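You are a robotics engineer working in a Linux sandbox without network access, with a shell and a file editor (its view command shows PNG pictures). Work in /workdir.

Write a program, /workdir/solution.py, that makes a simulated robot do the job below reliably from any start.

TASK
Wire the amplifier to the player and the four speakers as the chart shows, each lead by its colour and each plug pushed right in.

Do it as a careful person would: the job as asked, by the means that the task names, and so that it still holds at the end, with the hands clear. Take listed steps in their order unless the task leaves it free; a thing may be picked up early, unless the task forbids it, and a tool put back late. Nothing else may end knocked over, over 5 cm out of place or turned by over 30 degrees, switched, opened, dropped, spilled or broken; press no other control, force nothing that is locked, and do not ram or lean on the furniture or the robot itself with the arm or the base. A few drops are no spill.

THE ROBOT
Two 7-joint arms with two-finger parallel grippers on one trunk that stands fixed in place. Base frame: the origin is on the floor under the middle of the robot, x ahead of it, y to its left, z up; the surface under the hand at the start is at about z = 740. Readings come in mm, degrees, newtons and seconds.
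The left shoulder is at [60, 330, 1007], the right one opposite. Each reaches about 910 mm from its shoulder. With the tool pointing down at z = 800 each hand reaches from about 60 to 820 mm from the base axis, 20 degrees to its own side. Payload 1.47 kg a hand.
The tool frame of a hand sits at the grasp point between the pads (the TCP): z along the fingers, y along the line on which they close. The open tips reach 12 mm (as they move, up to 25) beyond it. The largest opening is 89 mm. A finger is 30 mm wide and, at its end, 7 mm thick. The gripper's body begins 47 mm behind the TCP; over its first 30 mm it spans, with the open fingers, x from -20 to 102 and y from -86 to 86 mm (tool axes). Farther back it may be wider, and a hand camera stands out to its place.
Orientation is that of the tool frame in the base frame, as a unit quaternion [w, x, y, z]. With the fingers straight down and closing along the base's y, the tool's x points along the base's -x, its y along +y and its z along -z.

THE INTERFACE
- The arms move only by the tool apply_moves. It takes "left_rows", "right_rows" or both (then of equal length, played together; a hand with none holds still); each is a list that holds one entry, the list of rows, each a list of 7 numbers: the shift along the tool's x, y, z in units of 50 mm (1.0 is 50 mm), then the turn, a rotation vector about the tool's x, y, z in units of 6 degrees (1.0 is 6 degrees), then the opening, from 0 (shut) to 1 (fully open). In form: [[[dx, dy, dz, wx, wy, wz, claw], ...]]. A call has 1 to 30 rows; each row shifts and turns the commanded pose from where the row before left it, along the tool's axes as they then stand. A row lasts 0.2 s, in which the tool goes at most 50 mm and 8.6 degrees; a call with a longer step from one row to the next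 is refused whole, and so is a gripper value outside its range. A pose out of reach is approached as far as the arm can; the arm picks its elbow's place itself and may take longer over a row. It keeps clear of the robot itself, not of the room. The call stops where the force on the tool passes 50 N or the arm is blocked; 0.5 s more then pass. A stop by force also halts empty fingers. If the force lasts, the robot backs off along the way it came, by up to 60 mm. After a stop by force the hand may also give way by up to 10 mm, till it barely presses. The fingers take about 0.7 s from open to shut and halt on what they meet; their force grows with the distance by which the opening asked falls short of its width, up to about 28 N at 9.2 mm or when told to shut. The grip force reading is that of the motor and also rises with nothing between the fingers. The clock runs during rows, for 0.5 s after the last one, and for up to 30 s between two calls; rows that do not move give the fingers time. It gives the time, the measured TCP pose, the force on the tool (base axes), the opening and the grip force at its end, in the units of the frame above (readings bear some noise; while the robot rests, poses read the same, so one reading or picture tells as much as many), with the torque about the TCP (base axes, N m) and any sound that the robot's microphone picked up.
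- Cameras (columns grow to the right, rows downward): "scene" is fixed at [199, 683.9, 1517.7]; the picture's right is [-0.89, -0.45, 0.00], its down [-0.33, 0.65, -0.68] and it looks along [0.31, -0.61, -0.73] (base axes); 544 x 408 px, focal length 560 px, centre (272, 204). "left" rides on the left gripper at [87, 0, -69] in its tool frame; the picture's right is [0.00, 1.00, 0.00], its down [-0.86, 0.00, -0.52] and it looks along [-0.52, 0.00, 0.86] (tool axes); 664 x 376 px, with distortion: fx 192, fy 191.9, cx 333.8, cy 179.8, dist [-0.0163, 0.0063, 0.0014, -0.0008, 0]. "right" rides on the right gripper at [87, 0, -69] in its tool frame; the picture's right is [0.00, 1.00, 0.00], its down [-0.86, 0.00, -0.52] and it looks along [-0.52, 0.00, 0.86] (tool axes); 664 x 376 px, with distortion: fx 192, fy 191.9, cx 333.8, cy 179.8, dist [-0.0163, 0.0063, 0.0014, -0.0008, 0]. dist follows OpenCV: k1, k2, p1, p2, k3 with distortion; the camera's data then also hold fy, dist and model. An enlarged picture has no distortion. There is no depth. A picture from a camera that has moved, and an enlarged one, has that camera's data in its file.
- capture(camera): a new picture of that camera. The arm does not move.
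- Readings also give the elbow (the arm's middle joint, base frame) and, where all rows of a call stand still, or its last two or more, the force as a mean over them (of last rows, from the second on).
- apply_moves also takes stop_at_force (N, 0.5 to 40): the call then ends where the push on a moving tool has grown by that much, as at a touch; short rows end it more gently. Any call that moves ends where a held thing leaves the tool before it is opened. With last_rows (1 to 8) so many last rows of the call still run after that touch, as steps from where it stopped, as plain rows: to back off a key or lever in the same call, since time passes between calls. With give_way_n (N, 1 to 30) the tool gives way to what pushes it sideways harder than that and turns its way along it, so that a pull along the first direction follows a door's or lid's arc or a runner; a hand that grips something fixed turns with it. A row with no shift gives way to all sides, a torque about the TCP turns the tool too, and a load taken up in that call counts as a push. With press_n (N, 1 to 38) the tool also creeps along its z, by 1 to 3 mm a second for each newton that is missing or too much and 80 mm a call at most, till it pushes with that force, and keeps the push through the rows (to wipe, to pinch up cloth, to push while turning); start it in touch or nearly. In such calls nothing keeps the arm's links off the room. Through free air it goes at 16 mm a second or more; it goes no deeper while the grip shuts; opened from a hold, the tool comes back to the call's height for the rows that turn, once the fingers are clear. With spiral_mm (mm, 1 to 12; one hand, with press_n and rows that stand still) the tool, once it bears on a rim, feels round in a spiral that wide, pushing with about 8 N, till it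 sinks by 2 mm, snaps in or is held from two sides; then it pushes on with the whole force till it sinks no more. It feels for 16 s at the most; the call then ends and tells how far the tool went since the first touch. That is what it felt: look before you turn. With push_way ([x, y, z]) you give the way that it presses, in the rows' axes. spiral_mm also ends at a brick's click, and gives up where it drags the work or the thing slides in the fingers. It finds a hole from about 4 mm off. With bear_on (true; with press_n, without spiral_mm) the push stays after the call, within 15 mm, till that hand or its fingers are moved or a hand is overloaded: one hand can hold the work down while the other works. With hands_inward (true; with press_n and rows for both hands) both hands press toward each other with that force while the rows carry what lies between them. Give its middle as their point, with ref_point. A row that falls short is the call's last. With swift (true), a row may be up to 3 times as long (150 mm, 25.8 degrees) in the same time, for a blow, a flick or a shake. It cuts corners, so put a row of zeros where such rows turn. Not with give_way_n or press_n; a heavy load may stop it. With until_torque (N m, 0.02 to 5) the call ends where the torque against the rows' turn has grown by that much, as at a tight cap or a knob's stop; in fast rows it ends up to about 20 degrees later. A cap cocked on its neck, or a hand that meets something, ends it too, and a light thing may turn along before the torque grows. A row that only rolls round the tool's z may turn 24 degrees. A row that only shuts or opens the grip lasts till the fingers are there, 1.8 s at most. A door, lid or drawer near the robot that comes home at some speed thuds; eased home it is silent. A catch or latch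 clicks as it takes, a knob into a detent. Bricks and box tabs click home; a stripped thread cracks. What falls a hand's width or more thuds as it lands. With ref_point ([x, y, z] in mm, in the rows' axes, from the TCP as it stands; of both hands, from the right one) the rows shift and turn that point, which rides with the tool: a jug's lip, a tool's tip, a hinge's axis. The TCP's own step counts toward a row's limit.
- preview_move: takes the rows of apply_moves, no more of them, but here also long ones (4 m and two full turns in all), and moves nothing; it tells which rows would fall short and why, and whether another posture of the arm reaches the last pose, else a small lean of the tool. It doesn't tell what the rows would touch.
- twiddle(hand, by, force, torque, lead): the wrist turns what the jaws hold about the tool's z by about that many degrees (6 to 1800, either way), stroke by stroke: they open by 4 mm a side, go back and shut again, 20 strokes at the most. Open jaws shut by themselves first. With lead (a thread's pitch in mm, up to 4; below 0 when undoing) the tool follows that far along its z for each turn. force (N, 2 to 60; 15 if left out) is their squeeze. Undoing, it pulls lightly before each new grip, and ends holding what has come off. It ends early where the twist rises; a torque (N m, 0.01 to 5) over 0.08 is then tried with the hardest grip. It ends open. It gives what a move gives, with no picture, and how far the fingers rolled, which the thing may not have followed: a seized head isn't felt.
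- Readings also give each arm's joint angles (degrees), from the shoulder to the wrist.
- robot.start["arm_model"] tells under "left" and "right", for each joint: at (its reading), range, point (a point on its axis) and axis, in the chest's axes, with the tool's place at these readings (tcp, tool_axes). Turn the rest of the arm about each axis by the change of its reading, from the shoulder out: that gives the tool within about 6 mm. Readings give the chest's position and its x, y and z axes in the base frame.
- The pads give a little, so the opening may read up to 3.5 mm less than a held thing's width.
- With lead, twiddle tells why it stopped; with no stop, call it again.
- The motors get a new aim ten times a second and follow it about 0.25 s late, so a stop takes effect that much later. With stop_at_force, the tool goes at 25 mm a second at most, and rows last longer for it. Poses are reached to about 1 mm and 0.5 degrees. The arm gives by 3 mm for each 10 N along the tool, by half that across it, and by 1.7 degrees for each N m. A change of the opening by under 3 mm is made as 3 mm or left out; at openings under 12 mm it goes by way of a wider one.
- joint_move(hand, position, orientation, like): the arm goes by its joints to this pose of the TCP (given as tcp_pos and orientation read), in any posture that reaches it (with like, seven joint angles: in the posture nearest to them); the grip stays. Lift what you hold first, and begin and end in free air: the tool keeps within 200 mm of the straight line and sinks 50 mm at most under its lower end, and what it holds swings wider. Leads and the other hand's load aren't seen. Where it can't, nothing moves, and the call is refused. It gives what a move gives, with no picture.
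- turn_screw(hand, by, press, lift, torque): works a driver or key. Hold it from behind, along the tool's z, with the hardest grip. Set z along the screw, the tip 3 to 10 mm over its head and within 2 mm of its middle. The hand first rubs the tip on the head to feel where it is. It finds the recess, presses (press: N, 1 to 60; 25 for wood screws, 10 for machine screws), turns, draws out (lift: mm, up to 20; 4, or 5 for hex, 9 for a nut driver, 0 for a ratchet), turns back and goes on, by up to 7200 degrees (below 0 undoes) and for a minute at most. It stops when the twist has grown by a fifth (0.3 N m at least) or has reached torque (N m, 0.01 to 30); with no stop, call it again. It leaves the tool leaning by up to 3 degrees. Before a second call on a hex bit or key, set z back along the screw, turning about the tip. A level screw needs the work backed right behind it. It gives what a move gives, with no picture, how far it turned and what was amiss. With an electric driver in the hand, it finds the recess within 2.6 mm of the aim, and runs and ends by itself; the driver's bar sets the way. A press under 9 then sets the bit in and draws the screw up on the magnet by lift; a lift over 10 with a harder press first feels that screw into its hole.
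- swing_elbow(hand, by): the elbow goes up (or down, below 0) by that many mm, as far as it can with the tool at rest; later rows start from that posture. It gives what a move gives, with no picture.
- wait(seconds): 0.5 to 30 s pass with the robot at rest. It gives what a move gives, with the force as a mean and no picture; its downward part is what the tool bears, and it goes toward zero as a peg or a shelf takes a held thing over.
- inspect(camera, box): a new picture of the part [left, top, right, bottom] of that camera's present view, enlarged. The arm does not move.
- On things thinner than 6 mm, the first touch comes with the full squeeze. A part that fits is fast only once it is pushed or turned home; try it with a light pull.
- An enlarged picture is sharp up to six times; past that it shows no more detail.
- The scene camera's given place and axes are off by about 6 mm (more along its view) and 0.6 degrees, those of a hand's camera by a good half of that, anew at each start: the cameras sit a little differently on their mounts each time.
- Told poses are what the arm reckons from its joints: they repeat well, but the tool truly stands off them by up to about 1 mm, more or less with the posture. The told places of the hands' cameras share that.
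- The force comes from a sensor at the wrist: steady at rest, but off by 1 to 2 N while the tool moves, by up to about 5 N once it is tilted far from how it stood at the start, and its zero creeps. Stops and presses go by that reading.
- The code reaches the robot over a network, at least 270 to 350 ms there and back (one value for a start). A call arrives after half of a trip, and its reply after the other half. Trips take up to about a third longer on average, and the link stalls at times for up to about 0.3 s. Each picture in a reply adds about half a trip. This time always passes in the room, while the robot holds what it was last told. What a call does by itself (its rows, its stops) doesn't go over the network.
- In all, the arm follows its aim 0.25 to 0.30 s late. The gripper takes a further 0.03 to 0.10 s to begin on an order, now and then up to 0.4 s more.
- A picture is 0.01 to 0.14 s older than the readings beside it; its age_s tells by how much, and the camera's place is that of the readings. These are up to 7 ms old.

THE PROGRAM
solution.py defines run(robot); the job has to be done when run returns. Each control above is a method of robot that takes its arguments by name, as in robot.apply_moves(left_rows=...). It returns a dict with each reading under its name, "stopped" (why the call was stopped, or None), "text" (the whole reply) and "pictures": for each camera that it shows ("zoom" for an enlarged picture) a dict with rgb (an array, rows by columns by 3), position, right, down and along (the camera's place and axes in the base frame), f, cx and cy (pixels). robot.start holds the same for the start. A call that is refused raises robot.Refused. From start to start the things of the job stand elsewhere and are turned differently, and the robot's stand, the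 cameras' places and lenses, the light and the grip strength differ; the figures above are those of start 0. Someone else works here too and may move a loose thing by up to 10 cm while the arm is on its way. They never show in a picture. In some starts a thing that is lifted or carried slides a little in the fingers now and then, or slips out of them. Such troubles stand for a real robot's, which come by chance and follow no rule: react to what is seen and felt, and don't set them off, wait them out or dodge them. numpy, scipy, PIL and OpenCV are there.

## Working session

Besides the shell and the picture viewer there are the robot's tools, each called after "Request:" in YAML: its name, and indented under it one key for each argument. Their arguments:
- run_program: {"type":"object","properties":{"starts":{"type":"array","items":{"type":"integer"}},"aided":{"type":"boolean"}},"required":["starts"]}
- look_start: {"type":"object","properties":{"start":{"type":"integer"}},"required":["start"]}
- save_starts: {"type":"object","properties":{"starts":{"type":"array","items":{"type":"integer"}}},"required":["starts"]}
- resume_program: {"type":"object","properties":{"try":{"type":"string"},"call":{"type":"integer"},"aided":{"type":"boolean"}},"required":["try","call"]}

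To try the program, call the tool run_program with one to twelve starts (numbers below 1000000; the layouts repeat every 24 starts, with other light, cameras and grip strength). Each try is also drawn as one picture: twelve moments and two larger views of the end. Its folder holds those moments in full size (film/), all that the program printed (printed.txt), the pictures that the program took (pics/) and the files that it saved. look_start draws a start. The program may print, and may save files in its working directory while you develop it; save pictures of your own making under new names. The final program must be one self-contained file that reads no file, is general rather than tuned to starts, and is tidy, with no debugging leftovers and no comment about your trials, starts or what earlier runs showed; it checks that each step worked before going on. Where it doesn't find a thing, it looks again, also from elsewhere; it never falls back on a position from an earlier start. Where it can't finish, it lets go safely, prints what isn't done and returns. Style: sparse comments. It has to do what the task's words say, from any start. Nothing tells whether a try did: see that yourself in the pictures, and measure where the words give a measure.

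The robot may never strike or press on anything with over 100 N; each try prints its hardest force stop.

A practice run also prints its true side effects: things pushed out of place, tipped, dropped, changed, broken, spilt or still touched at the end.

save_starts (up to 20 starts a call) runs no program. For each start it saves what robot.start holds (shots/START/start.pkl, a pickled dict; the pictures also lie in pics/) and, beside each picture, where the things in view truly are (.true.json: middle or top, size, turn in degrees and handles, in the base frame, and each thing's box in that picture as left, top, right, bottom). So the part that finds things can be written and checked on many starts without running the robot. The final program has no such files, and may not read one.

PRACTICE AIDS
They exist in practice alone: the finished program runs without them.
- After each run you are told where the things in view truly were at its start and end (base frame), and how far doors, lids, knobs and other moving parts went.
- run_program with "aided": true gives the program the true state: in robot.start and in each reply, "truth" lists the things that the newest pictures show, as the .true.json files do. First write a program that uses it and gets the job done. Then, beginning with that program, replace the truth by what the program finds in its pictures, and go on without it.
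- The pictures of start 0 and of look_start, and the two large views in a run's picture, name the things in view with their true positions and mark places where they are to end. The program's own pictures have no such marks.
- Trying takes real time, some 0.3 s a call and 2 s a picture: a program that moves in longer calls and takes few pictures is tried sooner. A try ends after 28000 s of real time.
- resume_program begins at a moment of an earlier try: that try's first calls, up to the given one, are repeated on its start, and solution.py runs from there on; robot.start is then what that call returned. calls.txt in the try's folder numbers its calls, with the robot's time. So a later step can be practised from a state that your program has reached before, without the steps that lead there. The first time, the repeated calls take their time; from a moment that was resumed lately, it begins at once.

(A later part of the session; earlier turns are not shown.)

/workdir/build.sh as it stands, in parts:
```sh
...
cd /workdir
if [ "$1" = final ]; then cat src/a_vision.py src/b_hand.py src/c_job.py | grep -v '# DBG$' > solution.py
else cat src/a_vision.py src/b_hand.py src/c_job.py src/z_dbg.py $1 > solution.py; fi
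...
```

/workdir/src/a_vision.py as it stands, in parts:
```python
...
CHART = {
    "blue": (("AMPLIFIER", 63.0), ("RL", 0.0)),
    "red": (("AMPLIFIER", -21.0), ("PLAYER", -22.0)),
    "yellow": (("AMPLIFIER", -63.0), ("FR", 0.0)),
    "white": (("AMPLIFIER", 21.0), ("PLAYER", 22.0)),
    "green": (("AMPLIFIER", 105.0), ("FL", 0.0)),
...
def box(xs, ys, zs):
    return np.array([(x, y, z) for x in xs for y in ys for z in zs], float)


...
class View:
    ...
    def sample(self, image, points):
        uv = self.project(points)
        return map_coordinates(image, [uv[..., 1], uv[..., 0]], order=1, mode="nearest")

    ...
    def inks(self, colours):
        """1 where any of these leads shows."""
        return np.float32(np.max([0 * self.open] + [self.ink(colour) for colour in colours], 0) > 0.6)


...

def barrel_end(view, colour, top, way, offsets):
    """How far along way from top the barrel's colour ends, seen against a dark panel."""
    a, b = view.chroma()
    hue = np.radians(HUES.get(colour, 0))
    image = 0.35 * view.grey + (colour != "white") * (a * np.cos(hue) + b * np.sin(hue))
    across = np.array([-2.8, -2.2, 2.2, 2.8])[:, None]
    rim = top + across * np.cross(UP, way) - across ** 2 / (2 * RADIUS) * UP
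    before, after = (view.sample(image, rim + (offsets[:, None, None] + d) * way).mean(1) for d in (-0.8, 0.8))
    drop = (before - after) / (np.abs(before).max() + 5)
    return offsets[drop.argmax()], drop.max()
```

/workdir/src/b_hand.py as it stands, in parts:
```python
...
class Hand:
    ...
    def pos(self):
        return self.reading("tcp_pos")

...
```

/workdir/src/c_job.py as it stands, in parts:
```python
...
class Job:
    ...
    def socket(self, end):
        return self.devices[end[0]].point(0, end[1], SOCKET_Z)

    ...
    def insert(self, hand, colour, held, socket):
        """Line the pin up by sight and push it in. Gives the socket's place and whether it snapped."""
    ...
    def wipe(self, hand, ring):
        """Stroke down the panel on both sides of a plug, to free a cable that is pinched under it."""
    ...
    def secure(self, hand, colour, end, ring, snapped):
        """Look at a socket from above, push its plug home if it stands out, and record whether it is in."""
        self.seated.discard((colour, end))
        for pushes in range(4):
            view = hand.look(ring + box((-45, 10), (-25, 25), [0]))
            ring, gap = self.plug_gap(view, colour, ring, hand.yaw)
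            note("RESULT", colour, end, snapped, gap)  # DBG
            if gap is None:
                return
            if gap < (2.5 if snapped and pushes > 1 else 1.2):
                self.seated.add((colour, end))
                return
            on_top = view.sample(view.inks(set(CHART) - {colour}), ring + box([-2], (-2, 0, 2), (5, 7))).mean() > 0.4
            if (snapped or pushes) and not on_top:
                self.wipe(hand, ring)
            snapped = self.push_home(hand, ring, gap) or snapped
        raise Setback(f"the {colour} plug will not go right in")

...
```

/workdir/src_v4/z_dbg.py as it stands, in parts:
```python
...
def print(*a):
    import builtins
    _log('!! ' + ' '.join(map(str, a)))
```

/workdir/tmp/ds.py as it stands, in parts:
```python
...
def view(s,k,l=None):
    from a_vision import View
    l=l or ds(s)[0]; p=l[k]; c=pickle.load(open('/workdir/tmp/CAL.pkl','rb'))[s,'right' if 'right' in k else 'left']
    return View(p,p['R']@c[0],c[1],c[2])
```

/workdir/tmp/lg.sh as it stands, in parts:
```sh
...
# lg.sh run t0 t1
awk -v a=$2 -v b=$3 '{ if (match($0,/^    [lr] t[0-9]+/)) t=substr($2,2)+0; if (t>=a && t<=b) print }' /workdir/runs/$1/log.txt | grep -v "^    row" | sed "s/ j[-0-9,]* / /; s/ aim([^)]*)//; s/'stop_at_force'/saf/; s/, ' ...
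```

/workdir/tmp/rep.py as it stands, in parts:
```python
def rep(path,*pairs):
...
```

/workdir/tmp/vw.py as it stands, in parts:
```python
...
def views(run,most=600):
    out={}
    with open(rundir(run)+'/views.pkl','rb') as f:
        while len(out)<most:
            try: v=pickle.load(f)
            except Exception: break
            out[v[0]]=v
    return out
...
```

```bash
cd /workdir; grep RESULT runs/024_*/log.txt | awk '$6>0.7 && $6!="None"' | cut -c6-90; d=$(ls -d runs/025*); grep -n "RESULT" $d/log.txt; awk '/RESULT/{f=1} f' $d/log.txt | sed "s/ j[-0-9,]* / /; s/ aim([^)]*)//; s/ T([^)]*)//; s/'stop_at_force'/saf/; s/, 'push_way.*}//; s/the force on the tool changed.*/FORCE/" | cut -c1-140 | head -30
```

```text
024_start18/log.txt:[420] RESULT red (PLAYER,-22.0) True 1.40
024_start18/log.txt:[1319] RESULT red (PLAYER,-22.0) True 1.00
024_start20/log.txt:[568] RESULT yellow (AMPLIFIER,-63.0) True 0.80
024_start21/log.txt:[1510] RESULT green (AMPLIFIER,105.0) False 2.00
024_start21/log.txt:[1532] RESULT green (AMPLIFIER,105.0) True 1.60
024_start21/log.txt:[1725] RESULT green (AMPLIFIER,105.0) True 1.60
024_start22/log.txt:[1083] RESULT white (PLAYER,22.0) True 1.00
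024_start22/log.txt:[1485] RESULT white (PLAYER,22.0) True 1.00
024_start23/log.txt:[939] RESULT green (FL,0.00) True 1.20
024_start23/log.txt:[1198] RESULT green (FL,0.00) True 0.80
024_start28/log.txt:[1565] RESULT purple (AMPLIFIER,-105.0) False 3.8
024_start28/log.txt:[1636] RESULT blue (AMPLIFIER,63.0) True 0.80
21:[1583] RESULT green (AMPLIFIER,105.0) False 1.20
34:[1608] RESULT green (AMPLIFIER,105.0) False 1.40
55:[1654] RESULT green (AMPLIFIER,105.0) False -0.20
[1583] RESULT green (AMPLIFIER,105.0) False 1.20
    l t1586 n1 yaw-0/0/0 at(438.8,241.9,877.8) F(-0.50,1.00,-1.00) w23.6  
    l t1590 n15 yaw-0/0/0 at(438.5,241.7,805.7) F(-0.70,0.90,-0.80) w23.6 {saf: 6} 
    l t1592 n1 yaw-0/0/0 at(438.7,241.8,805.9) F(-0.60,1.00,-0.70) w6.0  
    l t1594 n9 yaw-0/0/0 at(439.3,240.9,805.0) F(-17.6,1.10,-0.20) w6.0 {'press_n': 18 
    l t1597 n9 yaw-1/-1/0 at(442.4,241.2,805.0) F(-27.3,1.20,0.10) w6.4 {'press_n': 28 
    l t1600 n9 yaw-1/-1/0 at(442.9,241.3,805.5) F(-38.4,2.60,0.50) w6.4 {'press_n': 37 
    l t1602 n6 yaw-1/-2/0 at(442.7,242.5,805.8) F(-2.20,-1.00,-0.80) w6.4 {'press_n': 1 
    l t1603 n1 yaw-0/-1/-0 at(443.5,243.1,806.4) F(-0.40,1.00,-0.60) w24.0  
    l t1607 n15 yaw-0/-1/-0 at(443.4,243.2,878.8) F(-0.70,0.70,-0.90) w24.0 {saf: 2.5} 
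    l t1609 n1 yaw-0/-1/-0 at(443.2,243.1,878.5) F(-0.60,0.70,-0.80) w88.8  
    view 5
[1608] gap green 1.40 0.62 1.00 ring (0.04,0.30,0.00) 0.47
[1608] RESULT green (AMPLIFIER,105.0) False 1.40
    l t1611 n2 yaw-0/10/0 at(459.1,242.7,878.5) F(-0.60,1.10,-0.80) w16.8  
    l t1614 n12 yaw-0/10/0 at(458.4,242.6,818.4) F(-0.30,1.10,-0.60) w16.8 {saf: 3.5} 
    l t1617 n11 yaw-0/10/0 at(467.1,242.1,818.7) F(-1.00,0.80,-0.80) w16.4 {saf: 2.5} ["stopped in row 11 (left hand): FORCE
    l t1621 n12 yaw-0/10/0 at(466.3,242.0,785.6) F(-1.50,0.50,0.20) w16.4 {saf: 8} 
    l t1622 n1 yaw-0/10/0 at(461.9,242.7,785.5) F(-0.80,0.80,-0.40) w16.4  
    l t1627 n19 yaw-0/10/0 at(461.1,242.6,877.3) F(-0.60,1.20,-0.80) w16.8 {saf: 2.5} 
    l t1629 n1 yaw-0/10/0 at(461.1,242.7,877.5) F(-0.80,1.00,-0.80) w88.8  
    l t1630 n2 yaw-0/0/0 at(453.4,242.4,877.6) F(-0.40,0.70,-0.90) w88.8  
    l t1632 n1 yaw-0/0/0 at(438.0,241.8,878.0) F(-0.70,1.30,-0.80) w21.6  
    l t1636 n15 yaw-0/0/0 at(438.3,241.6,805.4) F(-0.60,1.10,-0.80) w21.6 {saf: 6} 
    l t1637 n1 yaw-0/0/0 at(438.5,241.7,805.4) F(-0.50,1.10,-0.80) w6.0  
    l t1640 n9 yaw-0/0/0 at(441.4,241.5,804.9) F(-17.7,2.80,-0.10) w6.0 {'press_n': 18 
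    l t1643 n9 yaw-0/-1/0 at(443.6,241.9,805.0) F(-26.7,2.20,-0.10) w6.4 {'press_n': 28 
    l t1645 n9 yaw-1/-2/0 at(445.1,242.1,805.1) F(-35.8,0.50,-0.10) w6.4 {'press_n': 37 
    l t1648 n6 yaw-1/-2/-0 at(444.7,243.3,805.8) F(-2.50,-1.00,-0.70) w6.4 {'press_n': 1 
    l t1649 n1 yaw-0/-2/-0 at(445.2,243.9,806.8) F(-0.70,0.90,-0.70) w24.0  
```

```bash
cd /workdir; python - <<'E'
import sys; sys.path.insert(0,'tmp')
from rep import rep
rep('src/a_vision.py','''def barrel_end(''','''def cable_under(view, colour, ring):
    """Whether another lead runs along the panel under the plug in a socket."""
    others = view.inks(set(CHART) - {colour})
    flanks = view.sample(others, ring + box([-2], (-12, -11, -10, 10, 11, 12), range(-14, 5))).reshape(2, 3, -1)
    on_top = view.sample(others, ring + box([-2], (-2, 0, 2), (3, 4, 5)))
    return flanks.mean(1).max(1).min() > 0.8 and on_top.mean() < 0.5


def barrel_end(''')
rep('src/c_job.py',
('            if gap < (2.5 if snapped and pushes > 1','                self.wipe(hand, ring)'),'''            pinched = pushes < 2 and cable_under(view, colour, ring)
            if gap < (0.7 if pinched else 2.2 if snapped else 1.5):
                self.seated.add((colour, end))
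                return
            if pinched:
''')
E
./build.sh; cat > tmp/pinch.py <<'E'
import sys; sys.path[:0]=['tmp','src']
from gtest import *
import glob
tot=0
for run in sorted(glob.glob('runs/024_*'))+glob.glob('runs/025_*'):
    run=run[5:]
    L=open('runs/%s/log.txt'%run).read().split('\n'); V=vw.views(run); dev={}
    for i,l in enumerate(L):
        w=l.split()
        if len(w)>1 and w[1]=='RESULT' and w[5]!='None':
            n=int(L[i-2].split()[1]); _,p,sh,roll,cast,pos,frame,wd,side=V[n]; p=dict(p); p['rgb']=cv2.imdecode(p['rgb'],1); view=g['View'](p,sh,roll,cast)
            best=max((g['fit_socket'](view,np.array([x,pos[1],785.]),0) for x in (486,536,586) if 0<x-pos[0]<60),key=lambda r:r[1])
            tot+=1
            if g['cable_under'](view,w[2],best[0]): print(run,n,l)
print(tot)
E
python tmp/pinch.py
```

```text
1475 solution.py
024_start21 170 [1510] RESULT green (AMPLIFIER,105.0) False 2.00
024_start21 171 [1532] RESULT green (AMPLIFIER,105.0) True 1.60
024_start21 199 [1725] RESULT green (AMPLIFIER,105.0) True 1.60
025_start21 4 [1583] RESULT green (AMPLIFIER,105.0) False 1.20
025_start21 5 [1608] RESULT green (AMPLIFIER,105.0) False 1.40
293
```

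```bash
cd /workdir && cp -r src src_v5 && cat build.sh && wc -l src/* && ls runs | tail -5
```

```text
#!/bin/bash
cd /workdir
if [ "$1" = final ]; then cat src/a_vision.py src/b_hand.py src/c_job.py | grep -v '# DBG$' > solution.py
else cat src/a_vision.py src/b_hand.py src/c_job.py src/z_dbg.py $1 > solution.py; fi
python -c "import ast;ast.parse(open('solution.py').read())" && wc -l solution.py
  454 src/a_vision.py
  232 src/b_hand.py
  761 src/c_job.py
   28 src/z_dbg.py
 1475 total
024_start25
024_start28
024_start31
024_start35
025_start21
```

```bash
cd /workdir && cat src/c_job.py
```

```text
# --------------------------------------------------------------------- job

TIME_LIMIT = 3600.0
STAND_OFF = 14.0
ON_CABLE = 39

# Where a plug can be held, as (back, left): by the barrel, the pin or the cable.
HOLDS = [(back, 0) for back in (12, 8, 16, 29, 3, -8, -16, -22)] + list(product((-30, ON_CABLE), (0, 5.5, -5.5)))


@dataclass
class Grip:
    """A way to take a plug: the TCP sits back mm behind the barrel's middle and left mm beside it."""
    hand: Hand
    yaw: float
    roll: float = 0.0
    back: float = ON_CABLE
    left: float = 0.0
    opening: float = 20.0
    flipped: bool = False  # the hand faces the other way than the plug
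    direct: bool = False  # the plug can go straight to its socket
    crowded: bool = False  # a cable lies between the open fingers
    covered: bool = False  # a cable lies over the plug
    hazard: float = 0.0


@dataclass
class Effort:
    """What has been tried so far to get the next plug in."""
    failed_grips: list = field(default_factory=list)
    phantoms: list = field(default_factory=list)
    misses: int = 0  # tries since the plug was last in the fingers
    fumbles: int = 0  # tries that failed with the plug in the fingers
    moves: int = 0
    tugs: int = 0

    @property
    def pull(self):
        """How hard the held lead may pull before a move is given up."""
        return 3.5 + min(self.fumbles, 4)

    @property
    def rounds(self):
        return (len(self.failed_grips) + self.fumbles) // 3 + self.moves // 3


class Job:
    def __init__(self, robot):
        self.robot = robot
        self.hands = [Hand(robot, side) for side in ("left", "right")]
        self.hand = self.hands[0]
        self.devices = {}
        self.backed_at = {}  # the x of each pushed device's face when the rail stopped it
        self.seated = set()
        self.last_seen = {}
        self.shoves = Counter()
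        self.effort = Effort()

    @property
    def line(self):
        return max(self.backed_at.values(), default=None)

    def use(self, hand):
        for other in self.hands:
            if other is not hand:
                other.park()
        self.hand = hand
        return hand

    def easiest(self, poses):
        """(strain, hand, whole turn to add to the yaws) for going through these poses."""
        found = [(max(hand.strain(pos, yaw + turn) for pos, yaw in poses), hand, turn)
                 for hand in self.hands for turn in (0, 360, -360)]
        return min(found, key=lambda o: o[0] + 0.12 * (o[1] is not self.hand)
                   + abs(poses[0][1] + o[2] - o[1].yaw) / 5000)

    def vantage(self, pos, pitch):
        pos = np.array(pos, float)
        hand = min(self.hands, key=lambda h: max(np.linalg.norm((pos - h.shoulder)[:2]), 580) - 10 * (h is self.hand))
        self.use(hand).travel(pos, hand.forward_yaw(pos), pitch, FULL_OPENING)
        return hand

    # ---- devices

    def survey(self):
        """Find all six devices, from further places where some do not show."""
        found = {}
        for x, y, z in ((410, 340, 290), (410, 90, 290), (410, -160, 290), (470, 450, 330), (470, 200, 330),
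                        (470, -50, 330), (470, -280, 330), (330, 400, 260), (330, 100, 260), (330, -220, 260)):
            hand = self.vantage((x, y, TABLE + z), 22)
            view = hand.look(box((x - 50, x + 290), (y - 170, y + 170), [TABLE + 100]))
            seen = find_devices(view, np.arange(x - 110.0, x + 330), np.arange(y - 290.0, y + 290))
            for name, (device, quality) in seen.items():
                merit = quality - abs(device.y - y) / 1500
                if merit > found.get(name, (0, 0))[1]:
                    found[name] = device, merit
            note("survey", {n: (d.x, d.y, d.yaw, q) for n, (d, q) in seen.items()})  # DBG
            if len(found) == len(WIDTH):
                break
        self.devices.update({name: device for name, (device, _) in found.items()})
        if len(found) < len(WIDTH):
            raise Setback("not found: " + ", ".join(name for name in WIDTH if name not in found))

    def locate(self, name):
        """A fresh, close look at one device."""
        old = self.devices[name]
        hand = self.vantage((old.x - 45, old.y, TABLE + 230), 15)
        view = hand.look(old.point([-45, -45, 100, 100], [-90, 90, -90, 90], TABLE + HEIGHT[name]))
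        device, quality = fit_device(view, old)
        if quality < 0.86 or np.hypot(device.x - old.x, device.y - old.y) > 12:
            xs, ys = np.arange(old.x - 110, old.x + 150), np.arange(old.y - 170, old.y + 170)
            device, quality = find_devices(view, xs, ys).get(name, (None, 0))
        note("locate", name, device and (device.x, device.y, device.yaw), quality)  # DBG
        if device is None:
            self.survey()
        else:
            self.devices[name] = device
        return self.devices[name]

    def room(self, points, name=None, z=TABLE):
        """Level distance of points from the other devices that are taller than z."""
        return min((d.distance(points).min() for d in self.devices.values()
                    if d.name != name and TABLE + HEIGHT[d.name] > z), default=np.inf)

    def leeway(self, device, ys):
        """The gap to its neighbours that a device would have at the rail at each y."""
        return np.min([np.full(np.shape(ys), 99.0)]
                      + [np.abs(ys - d.point(DEPTH / 2)[1]) - (WIDTH[d.name] + WIDTH[device.name]) / 2
                         for d in self.devices.values() if d.name != device.name and d.x > device.x - 40], 0)

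    def is_backed(self, device):
        x = self.backed_at.get(device.name, self.line)
        return x is not None and device.x > x - 4.5 and abs(device.yaw) < 2.5

    def in_lane(self, device):
        return self.is_backed(device) or abs(device.yaw) < 19 and self.leeway(device, device.point(DEPTH / 2)[1]) > 2

    def slide_into_lane(self, name):
        """Take a device by its top and slide it in front of the nearest gap in the row."""
        start = self.devices[name]
        ys = start.y + np.arange(-250, 251)
        lane = ys[np.argmin(np.abs(ys - start.y) + 20 * np.maximum(0, 20 - self.leeway(start, ys)))]
        rim = np.linspace(0, 1, 9)[:, None, None]

        def sweep(a, b):
            for t in np.linspace(0.15, 1, 10):
                corners = Device(name, *((1 - t) * np.array(a) + t * np.array(b))).corners()
                yield rim * corners + (1 - rim) * np.roll(corners, 1, 0)

        for x in start.x - np.arange(0, 140, 10):
            path = [(start.x, start.y, start.yaw), (x, start.y, start.yaw), (x, lane, 0.0)]
            least = min(3.0, self.room(start.corners(), name) - 1)
            if all(self.room(p, name) > least for a, b in zip(path, path[1:]) for p in sweep(a, b)):
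                break
        holds = [(0, 40.0), (0, 20.0), (90, 40.0), (-90, 40.0)][0 if name in SPEAKERS else 2:]
        z = TABLE + HEIGHT[name] - 5
        plans = []
        for rank, (across, back) in enumerate(holds):
            poses = [(Device(name, *p).point(back, 0, z), p[2] + across) for p in path]
            fingers = [pos + box((-17, 0, 17), (-58, -40, 40, 58), [0]) @ tool_frame(yaw).T for pos, yaw in poses]
            tight = max(0, 2 - self.room(np.array(fingers), name, z - 20))
            strain, hand, turn = self.easiest(poses)
            plans.append((tight + 3 * max(strain - 0.7, 0) + 0.1 * rank, hand, [(p, a + turn) for p, a in poses]))
        _, hand, poses = min(plans, key=lambda plan: plan[0])
        note("slide", name, path, poses, [p[0] for p in plans])  # DBG
        self.use(hand).travel([*poses[0][0][:2], HOVER_Z], poses[0][1], 0, FULL_OPENING)
        hand.feel(poses[0][0], force=6)
        hand.stay(opening=60)
        if hand.width < 66:
            raise Setback(f"{name} was not between the fingers")
        for pos, yaw in poses[1:]:
            hand.feel(pos, yaw, force=16)
        hand.stay(opening=min(hand.width + 12, FULL_OPENING))
        hand.withdraw()
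        self.devices[name] = Device(name, *path[-1])

    def push_to_rail(self, name):
        """Push a device back with two fingertips till the rail stops it."""
        device, lean = self.devices[name], 6
        opening = min(WIDTH[name] - 26, FULL_OPENING)
        tips = tool_frame(0, lean) @ (-15, 0, finger_reach(opening))
        y = device.point(DEPTH / 2)[1]
        first = device.x - abs(np.tan(np.radians(device.yaw))) * (opening / 2 + 10 + abs(y - device.y)) - 8
        last = max(device.x + 70 if self.line is None else self.line + 14, first + 25)
        start, end = (np.array([x, y, TABLE + 56]) - tips for x in (first, last))
        _, hand, yaw = self.easiest([(start, 0), (end, 0)])
        self.use(hand).travel([*start[:2], HOVER_Z], yaw, lean, opening)
        hand.feel(start, force=8)
        if self.line is not None and last - first > 60:
            hand.feel(end - (40, 0, 0), force=10)
        touched = not hand.move(end, step=2.5, stop_at_force=10) and hand.reply["stopped"]
        x = (hand.pos + tips)[0]
        note("pushed", name, x, bool(touched))  # DBG
        hand.move(hand.aim - (10, 0, 0))
        hand.withdraw()
        self.devices[name] = Device(name, x, y, 0.0)
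        if touched:
            self.backed_at[name] = x
        else:
            raise Setback(f"{name} has not reached the rail")

    def line_up(self):
        """Stand the devices square against the rail, which takes the push of the plugs."""
        names = [name for name in WIDTH if self.shoves[name] < 7]
        for name in sorted(names, key=lambda n: self.devices[n].x):
            if not self.in_lane(self.devices[name]) and not self.in_lane(self.locate(name)):
                self.shoves[name] += 1
                self.slide_into_lane(name)
                self.locate(name)
        for name in sorted(names, key=lambda n: (n != "AMPLIFIER", -self.devices[n].y)):
            if not self.is_backed(self.devices[name]):
                self.shoves[name] += 1
                self.push_to_rail(name)

    def check_row(self):
        """See whether a device has moved, and put it back."""
        row = sorted(self.devices.values(), key=lambda d: d.y)
        hand = self.vantage((np.median([d.x for d in row]) - 90, (row[0].y + row[-1].y) / 2, TABLE + 320), 22)
        moved = []
        for half in (row[:3], row[3:]):
            view = hand.look(np.vstack([d.corners(TABLE + HEIGHT[d.name]) for d in half]))
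            for old in half:
                new, quality = fit_device(view, old)
                _log("    row " + _f((old.name, new.x - old.x, new.y - old.y, new.yaw - old.yaw, quality)))  # DBG
                if quality < 0.65 or np.hypot(new.x - old.x, new.y - old.y) > 10 or abs(new.yaw - old.yaw) > 6:
                    moved.append(old.name)
        for name in moved:
            self.locate(name)
        self.line_up()

    # ---- finding plugs

    def socket(self, end):
        return self.devices[end[0]].point(0, end[1], SOCKET_Z)

    def open_ends(self, colour):
        return [end for end in CHART[colour] if (colour, end) not in self.seated]

    def taken_sockets(self, colour):
        return [self.socket(end) for end in CHART[colour] if (colour, end) in self.seated]

    def overhang(self, point):
        """1 under the cables that hang from the plugs that are in, falling to 0 away from them."""
        offsets = [np.abs(self.socket(end) - point) for _, end in self.seated]
        return max((np.clip((130 - x) / 40, 0, 1) * np.clip((60 - y) / 20, 0, 1) for x, y, _ in offsets), default=0)

    def mask(self, view):
        """Hide the devices, whose panels mirror the leads."""
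        for device in self.devices.values():
            view.hide(np.vstack([device.corners(), device.corners(TABLE + HEIGHT[device.name])]))
        return view

    def loose_plugs(self, view, colour, xs, ys):
        """The likely loose plugs of a colour in a view, best first."""
        plugs = find_plugs(view, colour, xs, ys)
        for socket in self.taken_sockets(colour):
            seen = view.along_ray(socket - (BARREL, 0, 0), TABLE + RADIUS)
            plugs = [p for p in plugs if np.linalg.norm(p.pos - seen) > 22]
        for plug in plugs:
            plug.score -= 0.35 * sum(np.linalg.norm(plug.pos - p) < 15 for p in self.effort.phantoms)
        return sorted((p for p in plugs if p.score > 0.5), key=lambda p: -p.score)

    def view_table(self, x, y):
        hand = self.vantage((x + 30, y, TABLE + 220), -10)
        return self.mask(hand.look(box((x - 150, x + 145), (y - 210, y + 210), [TABLE])))

    def search(self, colour, wanted):
        """The loose plugs of a lead and a view of the table round them."""
        x, y = self.line - 150, self.devices["AMPLIFIER"].y - 50
        places = [(x, y), (x - 70, y), (x, y + 230), (x, y - 230), (x - 70, y + 250), (x - 70, y - 250)]
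        if colour in self.last_seen:
            places.insert(0, (min(x, self.last_seen[colour][0] + 50), self.last_seen[colour][1]))
        best = [], None
        for x, y in places:
            x = max(x, 270)
            view = self.view_table(x, y)
            plugs = self.loose_plugs(view, colour, np.arange(x - 200, self.line), np.arange(y - 300, y + 300))[:wanted]
            note("search", colour, [(p.pos[:2], p.yaw, p.score) for p in plugs])  # DBG
            if sum(p.score for p in plugs) > sum(p.score for p in best[0]):
                best = plugs, view
            if len(plugs) == wanted and plugs[-1].score > 0.9:
                break
        if best[0]:
            self.last_seen[colour] = np.mean([p.pos for p in best[0]], 0)
        return best

    def pair_up(self, colour, plugs):
        """The plug to take next and its socket, so that the lead ends up without a loop."""
        plugs = sorted(plugs, key=lambda p: -p.pos[0])
        plug = plugs[self.effort.rounds % len(plugs)]
        if len(plugs) == 2:
            way = heading(plugs[0].yaw) + heading(plugs[1].yaw)
            is_left = np.cross(way, 2 * plug.pos - plugs[0].pos - plugs[1].pos)[2] > 0
        else:
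            is_left = plug.yaw < 0
        return plug, (max if is_left else min)(self.open_ends(colour), key=lambda end: self.socket(end)[1])

    def measure(self, colour, plug, hand, yaw):
        """The plug's pose from two close views, the second with the camera over it."""
        above = np.array([*plug.pos[:2], HOVER_Z])

        def awkward(pos):
            return max(hand.strain(pos, yaw) - 0.75, 0) * 4 + max(pos[0] - self.line, 210 - pos[0], 0) / 20

        aside = min((above + 20 * heading(yaw) + side * left_of(yaw) for side in (85, -85)),
                    key=lambda pos: awkward(pos) + pos[0] / 500)
        ahead = min((67, 50, 30, 10), key=lambda d: awkward(above + d * heading(yaw)) - d / 100)
        views, sights = [], []
        for pos in (aside, above + ahead * heading(yaw)):
            self.use(hand).travel(pos, yaw, 0, 30)
            view = self.mask(hand.look(plug.pos + box((-56, 56), (-60, 60), [0]) @ tool_frame(yaw).T))
< truncated lines 314-462 >
...    own, any_lead = view.ink(colour), view.inks(CHART)
        along, flanks = np.arange(-16, 17, 2), np.r_[-24:-5, 6:25]
        stretches = []
        for i in range(4, min(len(path) - 3, 46)):
            dx, dy, _ = path[i + 3] - path[i - 3]
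            stretch = Plug(path[i], np.degrees(np.arctan2(dy, dx)))
            cost = 12 * view.sample(any_lead, stretch.strip(along, flanks)).mean() + i / 25
            cost += 4 * (1 - view.sample(own, stretch.strip(along, np.arange(-3, 4))).max(1).mean())
            cost += self.overhang(stretch.pos) + max(0, 75 - self.room(stretch.pos)) / 8
            stretches.append((cost, stretch, 5.0 * i))
        cost, stretch, length = min(stretches, key=lambda found: found[0], default=(np.inf, None, None))
        note("stretch", cost, stretch, length)  # DBG
        if cost > 4:
            raise Setback(f"no free stretch of the {colour} cable shows")
        return stretch, length

    def pull_target(self, colour, origin, length, view):
        """Where to take a cable, held length mm from its end at origin, to draw that end onto clear table."""
        clutter, patch = [view.clutter()], box(range(-28, 29, 4), range(-28, 29, 4), [0])
        spots = []
        for way, gain in product(heading(np.arange(60, 301, 10)), (-40, 0, 30, 60, 90)):
            end, spot = origin + max(gain, 0) * way, origin + (gain + length) * way
            cost = 4 * share_of([view], clutter, end + patch) + 3 * share_of([view], clutter, spot + patch)
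            cost += self.overhang(end) + max(0, 90 - self.room(end)) / 25 + max(0, 75 - self.room(spot)) / 8
            cost += 6 * max(0, self.easiest([(spot, 90)])[0] - 0.7) + max(0, self.line - 275 - spot[0]) / 5 - gain / 100
            cost += sum(max(0, np.linalg.norm(spot - socket) + length - CABLE_LENGTH) / 10
                        for socket in self.taken_sockets(colour))
            spots.append((cost, spot))
        note("pull", min(spots, key=lambda found: found[0]))  # DBG
        return min(spots, key=lambda found: found[0])[1]

    def tug(self, colour, plug):
        """Draw a plug that cannot be taken where it lies, or cannot be seen, out by its cable."""
        self.effort = replace(self.effort, phantoms=[], misses=0, tugs=self.effort.tugs + 1)
        if not plug and not self.taken_sockets(colour):
            raise Setback(f"no {colour} plug in sight")
        start = plug or Plug(self.taken_sockets(colour)[0] - (BARREL + 10, 0, 0), 0)
        view = self.view_table(max(self.line - 150, 270), start.pos[1])
        path = follow_cable(view, colour, view.along_ray(start.point(-BOOT), TABLE + 2), start.yaw + 180)
        path = path if plug else path[::-1]
        stretch, length = self.free_stretch(colour, path, view)
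        spot = self.pull_target(colour, path[0], length, view)
        plans = []
        for yaw in (stretch.yaw, wrap(stretch.yaw + 180)):
            strain, hand, turn = self.easiest([(p, yaw) for p in (stretch.pos + 60 * heading(yaw), stretch.pos, spot)])
            plans.append((strain + self.clash(stretch.pos + 22 * UP, tool_frame(yaw), 20), hand, yaw + turn))
        _, hand, yaw = min(plans, key=lambda plan: plan[0])
        self.use(hand).travel([*(stretch.pos + 60 * heading(yaw))[:2], HOVER_Z], yaw, 0, 30)
        close = hand.look(stretch.pos + box((-50, 50), (-50, 50), [0]))
        stretch = fit_cable(close, colour, Plug(stretch.pos, yaw))
        note("cable", stretch)  # DBG
        if stretch.score < 0.5:
            raise Setback(f"the {colour} cable is not where it was")
        self.take(Plug(stretch.point(ON_CABLE), stretch.yaw), Grip(hand, stretch.yaw))
        self.shift_to(hand, [*spot[:2], hand.aim[2] + 2], hand.aim[2] + 25, hand.yaw, 0)

    def carry(self, hand, held, socket, yaw):
        """Bring the pin to just before its socket."""
        tip = held - (PIN_TIP, 0, 0)
        pos = socket - STAND_OFF * heading(yaw) - tool_frame(yaw) @ tip
        z, feel = pos[2] + 30, partial(hand.feel, force=self.effort.pull)
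        feel([*hand.aim[:2], z])
        if hand.aim[0] > pos[0] - 10:
            feel([pos[0] - 10, hand.aim[1], z])
        feel([pos[0] - 8, pos[1], z], yaw, 0, 0)
        if abs(hand.reading("joint angles")[6]) > 170:
            # Turning a little too far swings the elbow and leaves the wrist some play.
            hand.move(yaw=yaw + 6 * np.sign(hand.sign * hand.wrist(pos, yaw)))
        feel(pos, yaw)
        if not 10.5 < hand.width < 13:
            raise Setback("the plug slipped out")

    def sight(self, hand, colour, held, socket):
        """The socket's place and how far the held barrel has slid, seen between the fingers."""
        top = hand.pos + hand.frame @ (held - (BARREL, 0, RADIUS))
        view = hand.look([top - 12 * UP, socket + (0, 14, 16), socket + (0, -14, 16)])
        ring, quality = fit_socket(view, socket, hand.yaw, hand.between_fingers(view))
        slip, clear = barrel_end(view, colour, top, -hand.frame[:, 0], np.arange(-10, 12, 0.2))
        note("sight", ring - socket, quality, "slip", slip, clear)  # DBG
        return (ring if quality > 0.15 else None), (slip if clear > 0.25 else None)

    def press(self, hand, force, rows, **options):
        """Push the plug on with that force. True if it was heard to snap in."""
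        hand.stay(rows, press_n=force, push_way=[-1, 0, 0], **options)
        return "snap" in hand.reply["text"]

    def release(self, hand):
        self.press(hand, 1, 6, give_way_n=1)
        hand.stay(opening=24)
        hand.withdraw()

    def insert(self, hand, colour, held, socket):
        """Line the pin up by sight and push it in. Gives the socket's place and whether it snapped."""
        ring, slip = self.sight(hand, colour, held, socket)
        if ring is None:
            raise Setback("the socket does not show")
        if slip is None or abs(slip + 1) > 3.5 + 0.5 * self.effort.fumbles:
            raise Setback("the plug has shifted in the fingers")
        way, tip = heading(hand.yaw), held - (PIN_TIP + slip, 0, 0)
        hand.go(hand.aim + ring - 4 * way - (hand.pos + hand.frame @ tip), step=5)

        def depth():
            return (hand.pos + hand.frame @ tip - ring) @ way

        snapped = self.press(hand, 10, 10)
        note("depth", depth())  # DBG
        if not snapped and depth() < 4.5:
            on_rim = depth()
            hand.move(hand.aim - 8 * way)
            snapped = self.press(hand, 12, 5, spiral_mm=5)
            note("spiral", depth())  # DBG
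            if not snapped and depth() < min(on_rim + 2, 3):
                hand.feel(hand.aim - 20 * way)
                raise Setback("the pin did not find its socket")
        for force in (20, 26):
            if not snapped:
                snapped = self.press(hand, force, 9, give_way_n=1.5, ref_point=held.tolist())
                note("depth", depth(), hand.pitch)  # DBG
        self.release(hand)
        return ring, snapped

    def push_home(self, hand, ring, gap):
        """Push a plug that is part way in by its shoulder, where the fingers cannot slide."""
        pos = ring - (gap + 2 * BARREL + 18) * heading(hand.yaw) + 21 * UP
        hand.go([*pos[:2], hand.aim[2]], pitch=0, roll=0, opening=22)
        hand.feel(pos, force=6)
        hand.stay(opening=0)
        snapped = False
        for force in (18, 28, 37):
            if not snapped and 2 < hand.width < 13:
                snapped = self.press(hand, force, 9, give_way_n=1.5, ref_point=[0, 0, 21])
        self.release(hand)
        return snapped

    def wipe(self, hand, ring):
        """Stroke down the panel on both sides of a plug, to free a cable that is pinched under it."""
        way, lean, opening = heading(hand.yaw), 10, 17
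        pos = ring + 12 * UP - 6 * way - tool_frame(hand.yaw, lean) @ (-15, 0, finger_reach(opening))
        hand.go([*pos[:2], hand.aim[2]], pitch=lean, roll=0, opening=opening)
        hand.feel(pos)
        hand.move(pos + 10 * way, step=1, stop_at_force=2.5)
        hand.move(hand.aim - 34 * UP, step=3, stop_at_force=8)
        hand.move(hand.aim - 5 * way)
        hand.withdraw()
        hand.go(hand.aim - 8 * way, pitch=0)

    def plug_gap(self, view, colour, socket, yaw):
        """The socket's place and how far a plug of that colour stands out of it; None if there is none."""
        ring, quality = fit_socket(view, socket, yaw)
        ring = ring if quality > 0.25 else socket
        end, clear = barrel_end(view, colour, ring + RADIUS * UP, heading(yaw), np.arange(-16, 3, 0.2))
        barrel = Plug(ring + 3 * UP, yaw).strip(np.arange(end - 20, end - 3), (-3, 3))
        body = view.sample(view.ink(colour), barrel).mean(0).min()
        note("gap", colour, -end, clear, body, "ring", ring - socket, quality)  # DBG
        return ring, (-end if clear > 0.2 and body > 0.4 else None)

    def secure(self, hand, colour, end, ring, snapped):
        """Look at a socket from above, push its plug home if it stands out, and record whether it is in."""
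        self.seated.discard((colour, end))
        for pushes in range(4):
            view = hand.look(ring + box((-45, 10), (-25, 25), [0]))
            ring, gap = self.plug_gap(view, colour, ring, hand.yaw)
            note("RESULT", colour, end, snapped, gap)  # DBG
            if gap is None:
                return
            pinched = pushes < 2 and cable_under(view, colour, ring)
            if gap < (0.7 if pinched else 2.2 if snapped else 1.5):
                self.seated.add((colour, end))
                return
            if pinched:
                self.wipe(hand, ring)
            snapped = self.push_home(hand, ring, gap) or snapped
        raise Setback(f"the {colour} plug will not go right in")

    def review(self, colour, end):
        was_in = (colour, end) in self.seated
        for again in (False, True)[:1 + was_in]:
            device = self.locate(end[0]) if again else self.devices[end[0]]
            socket = self.socket(end)
            _, hand, turn = self.easiest([(socket - (45, 0, 0), 0), (socket - (20, 0, 0), 0)])
            self.use(hand).travel([socket[0] - 28, socket[1], HOVER_Z], turn + device.yaw, 0, 24)
            self.secure(hand, colour, end, socket, was_in)
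            if (colour, end) in self.seated:
                return

    def deliver(self, colour, end, plug, held, grip, views):
        """Plug in what the hand holds, or lay it down for a better hold."""
        hand, socket = grip.hand, self.socket(end)
        shallow = finger_reach(hand.width) - held[2] < 3
        if not grip.direct or shallow and self.effort.moves < 3:
            self.lay_down(colour, plug, held, grip, views, socket)
            return
        try:
            self.carry(hand, held, socket, 360 * round((grip.yaw - plug.yaw) / 360) + self.devices[end[0]].yaw)
            ring, snapped = self.insert(hand, colour, held, socket)
        except Setback:
            if hand.width > 3:
                self.lay_down(colour, plug, held, grip, views, socket)
            raise
        self.secure(hand, colour, end, ring, snapped)
        if (colour, end) not in self.seated:
            raise Setback(f"the {colour} plug did not stay in")
        self.effort = Effort()

    def connect(self, colour):
        """One try at getting one more plug of this lead in, or to a better place."""
        effort = self.effort
        effort.misses += 1
        plugs, table = self.search(colour, len(self.open_ends(colour)))
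        plug, end = self.pair_up(colour, plugs) if plugs else (None, None)
        if effort.misses > 2:
            self.tug(colour, plug)
            return
        if not plug:
            raise Setback(f"no loose {colour} plug in sight")
        device = self.locate(end[0])
        if not self.is_backed(device):
            self.line_up()
            return
        socket = self.socket(end)
        grip = self.choose_grip(colour, plug, socket)
        plug, close = self.measure(colour, plug, grip.hand, grip.yaw)
        grip = self.choose_grip(colour, plug, socket, close)
        if grip.hazard > 2.5 + 0.7 * effort.tugs:
            self.tug(colour, plug)
            return
        try:
            held = self.take(plug, grip)
        except Setback:
            effort.failed_grips.append(grip)
            raise
        note("held", held, grip.hand.width)  # DBG
        effort.misses = 0
        try:
            self.deliver(colour, end, plug, held, grip, (table, close))
        except Setback as setback:
            effort.fumbles += 1
            effort.misses = 2 * isinstance(setback, Snag)
            raise

    # ---- the whole job

    def let_go(self):
        """Put down what the hand holds and take it clear."""
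        hand = self.hand
        if hand.opening < hand.width - 1 or hand.opening == 0:
            if 2 < hand.width < 14 and hand.aim[2] > TABLE + 35:
                if hand.aim[0] > self.line - 70:
                    hand.move(hand.aim - (45, 0, 0), step=5, stop_at_force=5)
                hand.move([*hand.aim[:2], TABLE + 28], step=5, stop_at_force=3)
            hand.stay(opening=min(hand.width + 11, FULL_OPENING))
        hand.withdraw()

    def attempt(self, step, *args):
        if self.hand.reply["time_s"] > TIME_LIMIT:
            return False
        try:
            step(*args)
            return True
        except (Setback, self.robot.Refused) as setback:
            print("Setback:", setback)
            self.let_go()
            return False

    def tidy_row(self):
        return any(self.attempt(self.check_row) for _ in range(4))

    def wire(self, colour):
        self.effort = Effort()
        for _ in range(14):
            if not self.open_ends(colour):
                return
            self.tidy_row()
            if not self.attempt(self.connect, colour):
                self.tidy_row()
                for end in self.open_ends(colour):
                    self.attempt(self.review, colour, end)

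    def run(self):
        ready = all(any(self.attempt(self.use(hand).calibrate) for _ in range(2)) for hand in self.hands[::-1])
        ready = ready and any(self.attempt(self.survey) for _ in range(2))
        ready = ready and (self.attempt(self.line_up) or self.tidy_row() or self.line is not None)
        for _ in range(3 * ready):
            for colour in CHART:
                self.wire(colour)
            self.tidy_row()
            for colour, end in sorted(self.seated, key=lambda plug: self.socket(plug[1])[1]):
                self.attempt(self.review, colour, end)
            if len(self.seated) == 2 * len(CHART):
                break
        for hand in self.hands:
            hand.park()
        for colour in CHART:
            for name, _ in self.open_ends(colour):
                print(f"Not done: the {colour} lead is not plugged into {name}.")
        note("END", len(self.seated), _time.time() - _T0)  # DBG


def run(robot):
    Job(robot).run()
```

```bash
cd /workdir && sed -n 310,465p src/c_job.py
```

```text
        views, sights = [], []
        for pos in (aside, above + ahead * heading(yaw)):
            self.use(hand).travel(pos, yaw, 0, 30)
            view = self.mask(hand.look(plug.pos + box((-56, 56), (-60, 60), [0]) @ tool_frame(yaw).T))
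            xs, ys = (np.arange(v - 75, v + 75) for v in plug.pos[:2])
            near = [p for p in self.loose_plugs(view, colour, xs, ys) if np.linalg.norm(p.pos - plug.pos) < 36]
            if not near:
                self.effort.phantoms.append(plug.pos)
                raise Setback(f"the {colour} plug is not where it was")
            views.append(view)
            sights.append(min(near, key=lambda p: np.linalg.norm(p.pos - plug.pos) - 30 * p.score))
        pos = crossing([(v.origin, p.pos - v.origin) for v, p in zip(views, sights)])
        pos = views[1].along_ray(sights[1].pos, np.clip(pos[2], TABLE, TABLE + 50))
        fitted = fit_plug(views, colour, Plug(pos, sights[1].yaw), (1.5, 1.5, 2.5, 4, 8))
        note("measure", colour, plug.pos, pos, fitted)  # DBG
        flanks = views[1].sample(views[1].inks(CHART), fitted.strip(np.arange(-10, 11), (-4.8, 4.8))).mean()
        if fitted.score + 0.4 * flanks < 0.6 or fitted.pos[2] > TABLE + 32 and fitted.pos[0] > self.line - 50:
            self.effort.phantoms.append(plug.pos)
            raise Setback(f"the {colour} plug does not show as a loose one")
        if fitted.pos[2] < TABLE + RADIUS + 2.3 and abs(fitted.pitch) < 11:
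            level = Plug(views[1].along_ray(fitted.pos, TABLE + RADIUS), fitted.yaw)
            fitted = fit_plug(views[1:], colour, level, (0.5, 0.5, 0, 1, 0))
        return fitted, views[1]

    # ---- handling plugs

    def clash(self, pos, frame, opening):
        """How far the hand at this pose would reach into a device or a plug that is in."""
        points = pos + hand_outline(opening) @ frame.T
        gaps = [np.maximum(d.distance(points), points[:, 2] - TABLE - HEIGHT[d.name]) for d in self.devices.values()]
        gaps += [np.maximum(Plug(self.socket(end) - (BARREL, 0, 0), 0).distance(points),
                            points[:, 2] - SOCKET_Z - RADIUS) for _, end in self.seated]
        return max(0, 3.5 - np.min(gaps))

    def crowding(self, colour, plug, view):
        """A function that rates what lies in the way of the fingers at a hold, and between them."""
        xs, ys = (np.arange(v - 80, v + 80) for v in plug.pos[:2])
        neighbours = [fit_plug([view], c, p, (1, 1, 0, 4, 0)) for c in CHART for p in find_plugs(view, c, xs, ys)
                      if c != colour or plug.distance(view.along_ray(p.pos, plug.pos[2])) > 2]
        own, any_lead = view.inks([colour]), view.inks(CHART)
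        foreign, tied = view.inks(set(CHART) - {colour, "white"}), view.inks({c for c, _ in self.seated})

        @lru_cache(None)
        def rate(back, left, opening):
            along, sides = np.arange(-16, 17, 2) - back, np.arange(-opening / 2 - 8, opening / 2 + 9)
            inside = np.abs(sides) <= opening / 2
            beside = np.abs(sides + left) > (4.5 if back > 35 else 7.7)
            inner, outer = (plug.strip(along, sides[part] + left) for part in (inside & beside, ~inside))
            between = view.sample(any_lead, inner).mean()
            cost = 2 * between + 3 * view.sample(any_lead, outer).mean()
            cost += 4 * (view.sample(tied, inner).mean() + view.sample(tied, outer).mean())
            cost += 6 * view.sample(foreign, plug.strip(along, (-3, 0, 3))).mean()
            cost += sum(max(0, 0.5 - p.distance(outer).min()) + (p.distance(inner).min() < 0)
                        for p in neighbours if p.score > 0.5)
            if back > 20:
                cost += 2 * (1 - view.sample(own, plug.strip(along, np.arange(-4, 5))).max(1).mean())
            return cost, between > 0.04
        return rate

    def choose_grip(self, colour, plug, socket, view=None):
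        """The best hold on the plug; without a view, as if nothing lay near it."""
        rate = self.crowding(colour, plug, view) if view else lambda *_: (0, False)
        covered = bool(view) and lies_under(view, colour, plug)
        postures = ((23, 0), (18, 0), (18, 9), (18, -9), (18, 14), (18, -14))
        grips = []
        for (back, left), (opening, roll), flipped in product(HOLDS, postures, (False, True)):
            if roll and abs(back) >= 30:
                continue
            yaw = plug.yaw + 180 * flipped
            frame = tool_frame(yaw, 0, roll)
            pos = plug.point(-back, left) - 22 * frame[:, 2]
            hazard, crowded = rate(back, left, opening)
            hazard += self.clash(pos, frame, opening)
            cost = hazard + 0.08 * (opening < 20) + abs(back - 12) / 60 + abs(left) / 40
            cost += abs(roll) / 12 + 2 * (roll != 0 and back > 25)
            cost += 0.9 * sum(abs(g.back - back) < 9 for g in self.effort.failed_grips)
            may_go_direct = not (flipped or covered) and 8 <= back <= 16
            for direct in (False, True)[:1 + may_go_direct]:
                strain, hand, turn = self.easiest([(pos, yaw)] + [(socket - (PIN_TIP + back - 12, 0, 0), 0)] * direct)
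                total = cost + 0.5 * strain + 5 * (strain > 1) + 0.3 * flipped
                total += 0.9 * crowded if direct else 1.2 + 0.3 * self.effort.moves
                grip = Grip(hand, yaw + turn, roll, back, left, opening, flipped, direct, crowded, covered, hazard)
                grips.append((total, grip))
        cost, grip = min(grips, key=lambda g: g[0])
        note("grip", cost, grip.hand.side, [v for v in vars(grip).values()][1:6], [k for k, v in list(vars(grip).items())[6:10] if v], 'z%.2f' % grip.hazard)  # DBG
        return grip

    def take(self, plug, grip):
        """Close the fingers on the plug. Gives its middle in the tool frame."""
        hand = self.use(grip.hand)
        pitch = np.clip(plug.pitch, -15, 15) * (-1 if grip.flipped else 1)
        frame = tool_frame(grip.yaw, pitch, grip.roll)
        down = frame[:, 2]
        depth = 5.0 if abs(grip.back) >= 30 else 2.4 if grip.crowded else 4.2
        tips = plug.point(-grip.back, grip.left) + depth * down
        lowest = tips[2] - np.abs(frame[2, :2]) @ (15, grip.opening / 2 + 7)
        pos = tips - (finger_reach(grip.opening) + max(TABLE + 0.5 - lowest, 0)) * down
        hand.travel([*(pos - 22 * down)[:2], HOVER_Z], grip.yaw, 0, grip.opening)
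        hand.feel(pos - 22 * down, grip.yaw, pitch, grip.roll, force=5)
        if not hand.move(pos, step=3, stop_at_force=4):
            hand.move(hand.pos - 0.3 * down)
        if hand.pos[2] > pos[2] + 3.5:
            raise Setback("a finger landed on something")
        hand.stay(opening=0)
        if hand.width > 13:
            hand.stay(opening=grip.opening)
            hand.move(hand.aim - max(pos[2] + 2.0 - hand.pos[2], 0.5) * down)
            hand.stay(opening=0)
        if not (10.5 if -10 < grip.back < 20 else 1.5) < hand.width < 13:
            raise Setback(f"the fingers closed to {hand.width:.1f} mm")
        return (plug.pos - hand.pos) @ hand.frame * (1, 0, 1)

    def lay_down(self, colour, plug, held, grip, views, socket):
        """Put the held plug on a clear piece of table near where it lay, turned toward the devices.
        One that lies under another lead is first drawn along the table."""
        hand, low = grip.hand, grip.covered and self.effort.moves % 2 == 0
        ahead = hand.yaw - 180 * grip.flipped
        clutter = [view.clutter() for view in views]
        foreign = [view.inks(set(CHART) - {colour}) for view in views]
        fingers = box(range(-16, 17, 4), range(-18, 19, 4), [21]) @ hand.frame.T

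        spots = []
        for dx, dy, part in product(range(-90, 91, 15), range(-90, 91, 15), (0,) if low else (1, 0.5, 0)):
            turn = -part * np.clip(wrap(ahead), -110, 110)
            spot, frame = np.array([*plug.pos[:2] + (dx, dy), TABLE + RADIUS]), tool_frame(hand.yaw + turn)
            pos = spot - frame @ held
            zone = spot + box(range(-36, 33, 4), range(-24, 25, 4), [-4]) @ tool_frame(ahead + turn + 180).T
            cost = 12 * share_of(views, clutter, zone) + np.hypot(dx, dy) / 200 + 0.3 * (1 - part)
            cost += np.linalg.norm(spot - socket + (150, 0, 0)) / 300 + max(0, 72 - self.room(spot)) / 8
            cost += 1.5 * self.overhang(spot)
            cost += 6 * max(0, hand.strain(pos, hand.yaw + turn) - 0.7) + self.clash(pos, frame, 23)
            cost += 0.6 * min(self.easiest([(spot, wrap(ahead + turn)), (socket - (PIN_TIP, 0, 0), 0)])[0], 2)
            cost += 9 * (grip.covered and np.hypot(dx, dy) < 28)
            if low:
                cost += np.hypot(dx, dy) * share_of(views, foreign, np.linspace(hand.pos, pos, 8)[:, None] + fingers)
            spots.append((cost, pos, hand.yaw + turn))
        cost, pos, yaw = min(spots, key=lambda spot: spot[0])
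        note("lay down", cost, pos, yaw)  # DBG
        self.effort.moves += 1
        self.shift_to(hand, pos, hand.aim[2] + 1.5 if low else max(hand.aim[2], TABLE + 90), yaw, hand.roll * low)

    def shift_to(self, hand, pos, height, yaw, roll):
        """Take what the hand holds toward pos, as far as its cable allows, and set it down."""
        hand.feel([*hand.aim[:2], height], force=self.effort.pull)
        if not hand.move([*pos[:2], height], yaw, 0, roll, step=5, stop_at_force=self.effort.pull):
            hand.give_slack()
        hand.move([*hand.aim[:2], pos[2] + 0.3], step=4, stop_at_force=3)
        hand.stay(opening=min(hand.width + 10, 22))
        hand.withdraw()

    def free_stretch(self, colour, path, view):
        """The first stretch along a cable that the fingers can get at, and how far along it lies."""
        own, any_lead = view.ink(colour), view.inks(CHART)
        along, flanks = np.arange(-16, 17, 2), np.r_[-24:-5, 6:25]
        stretches = []
        for i in range(4, min(len(path) - 3, 46)):
```

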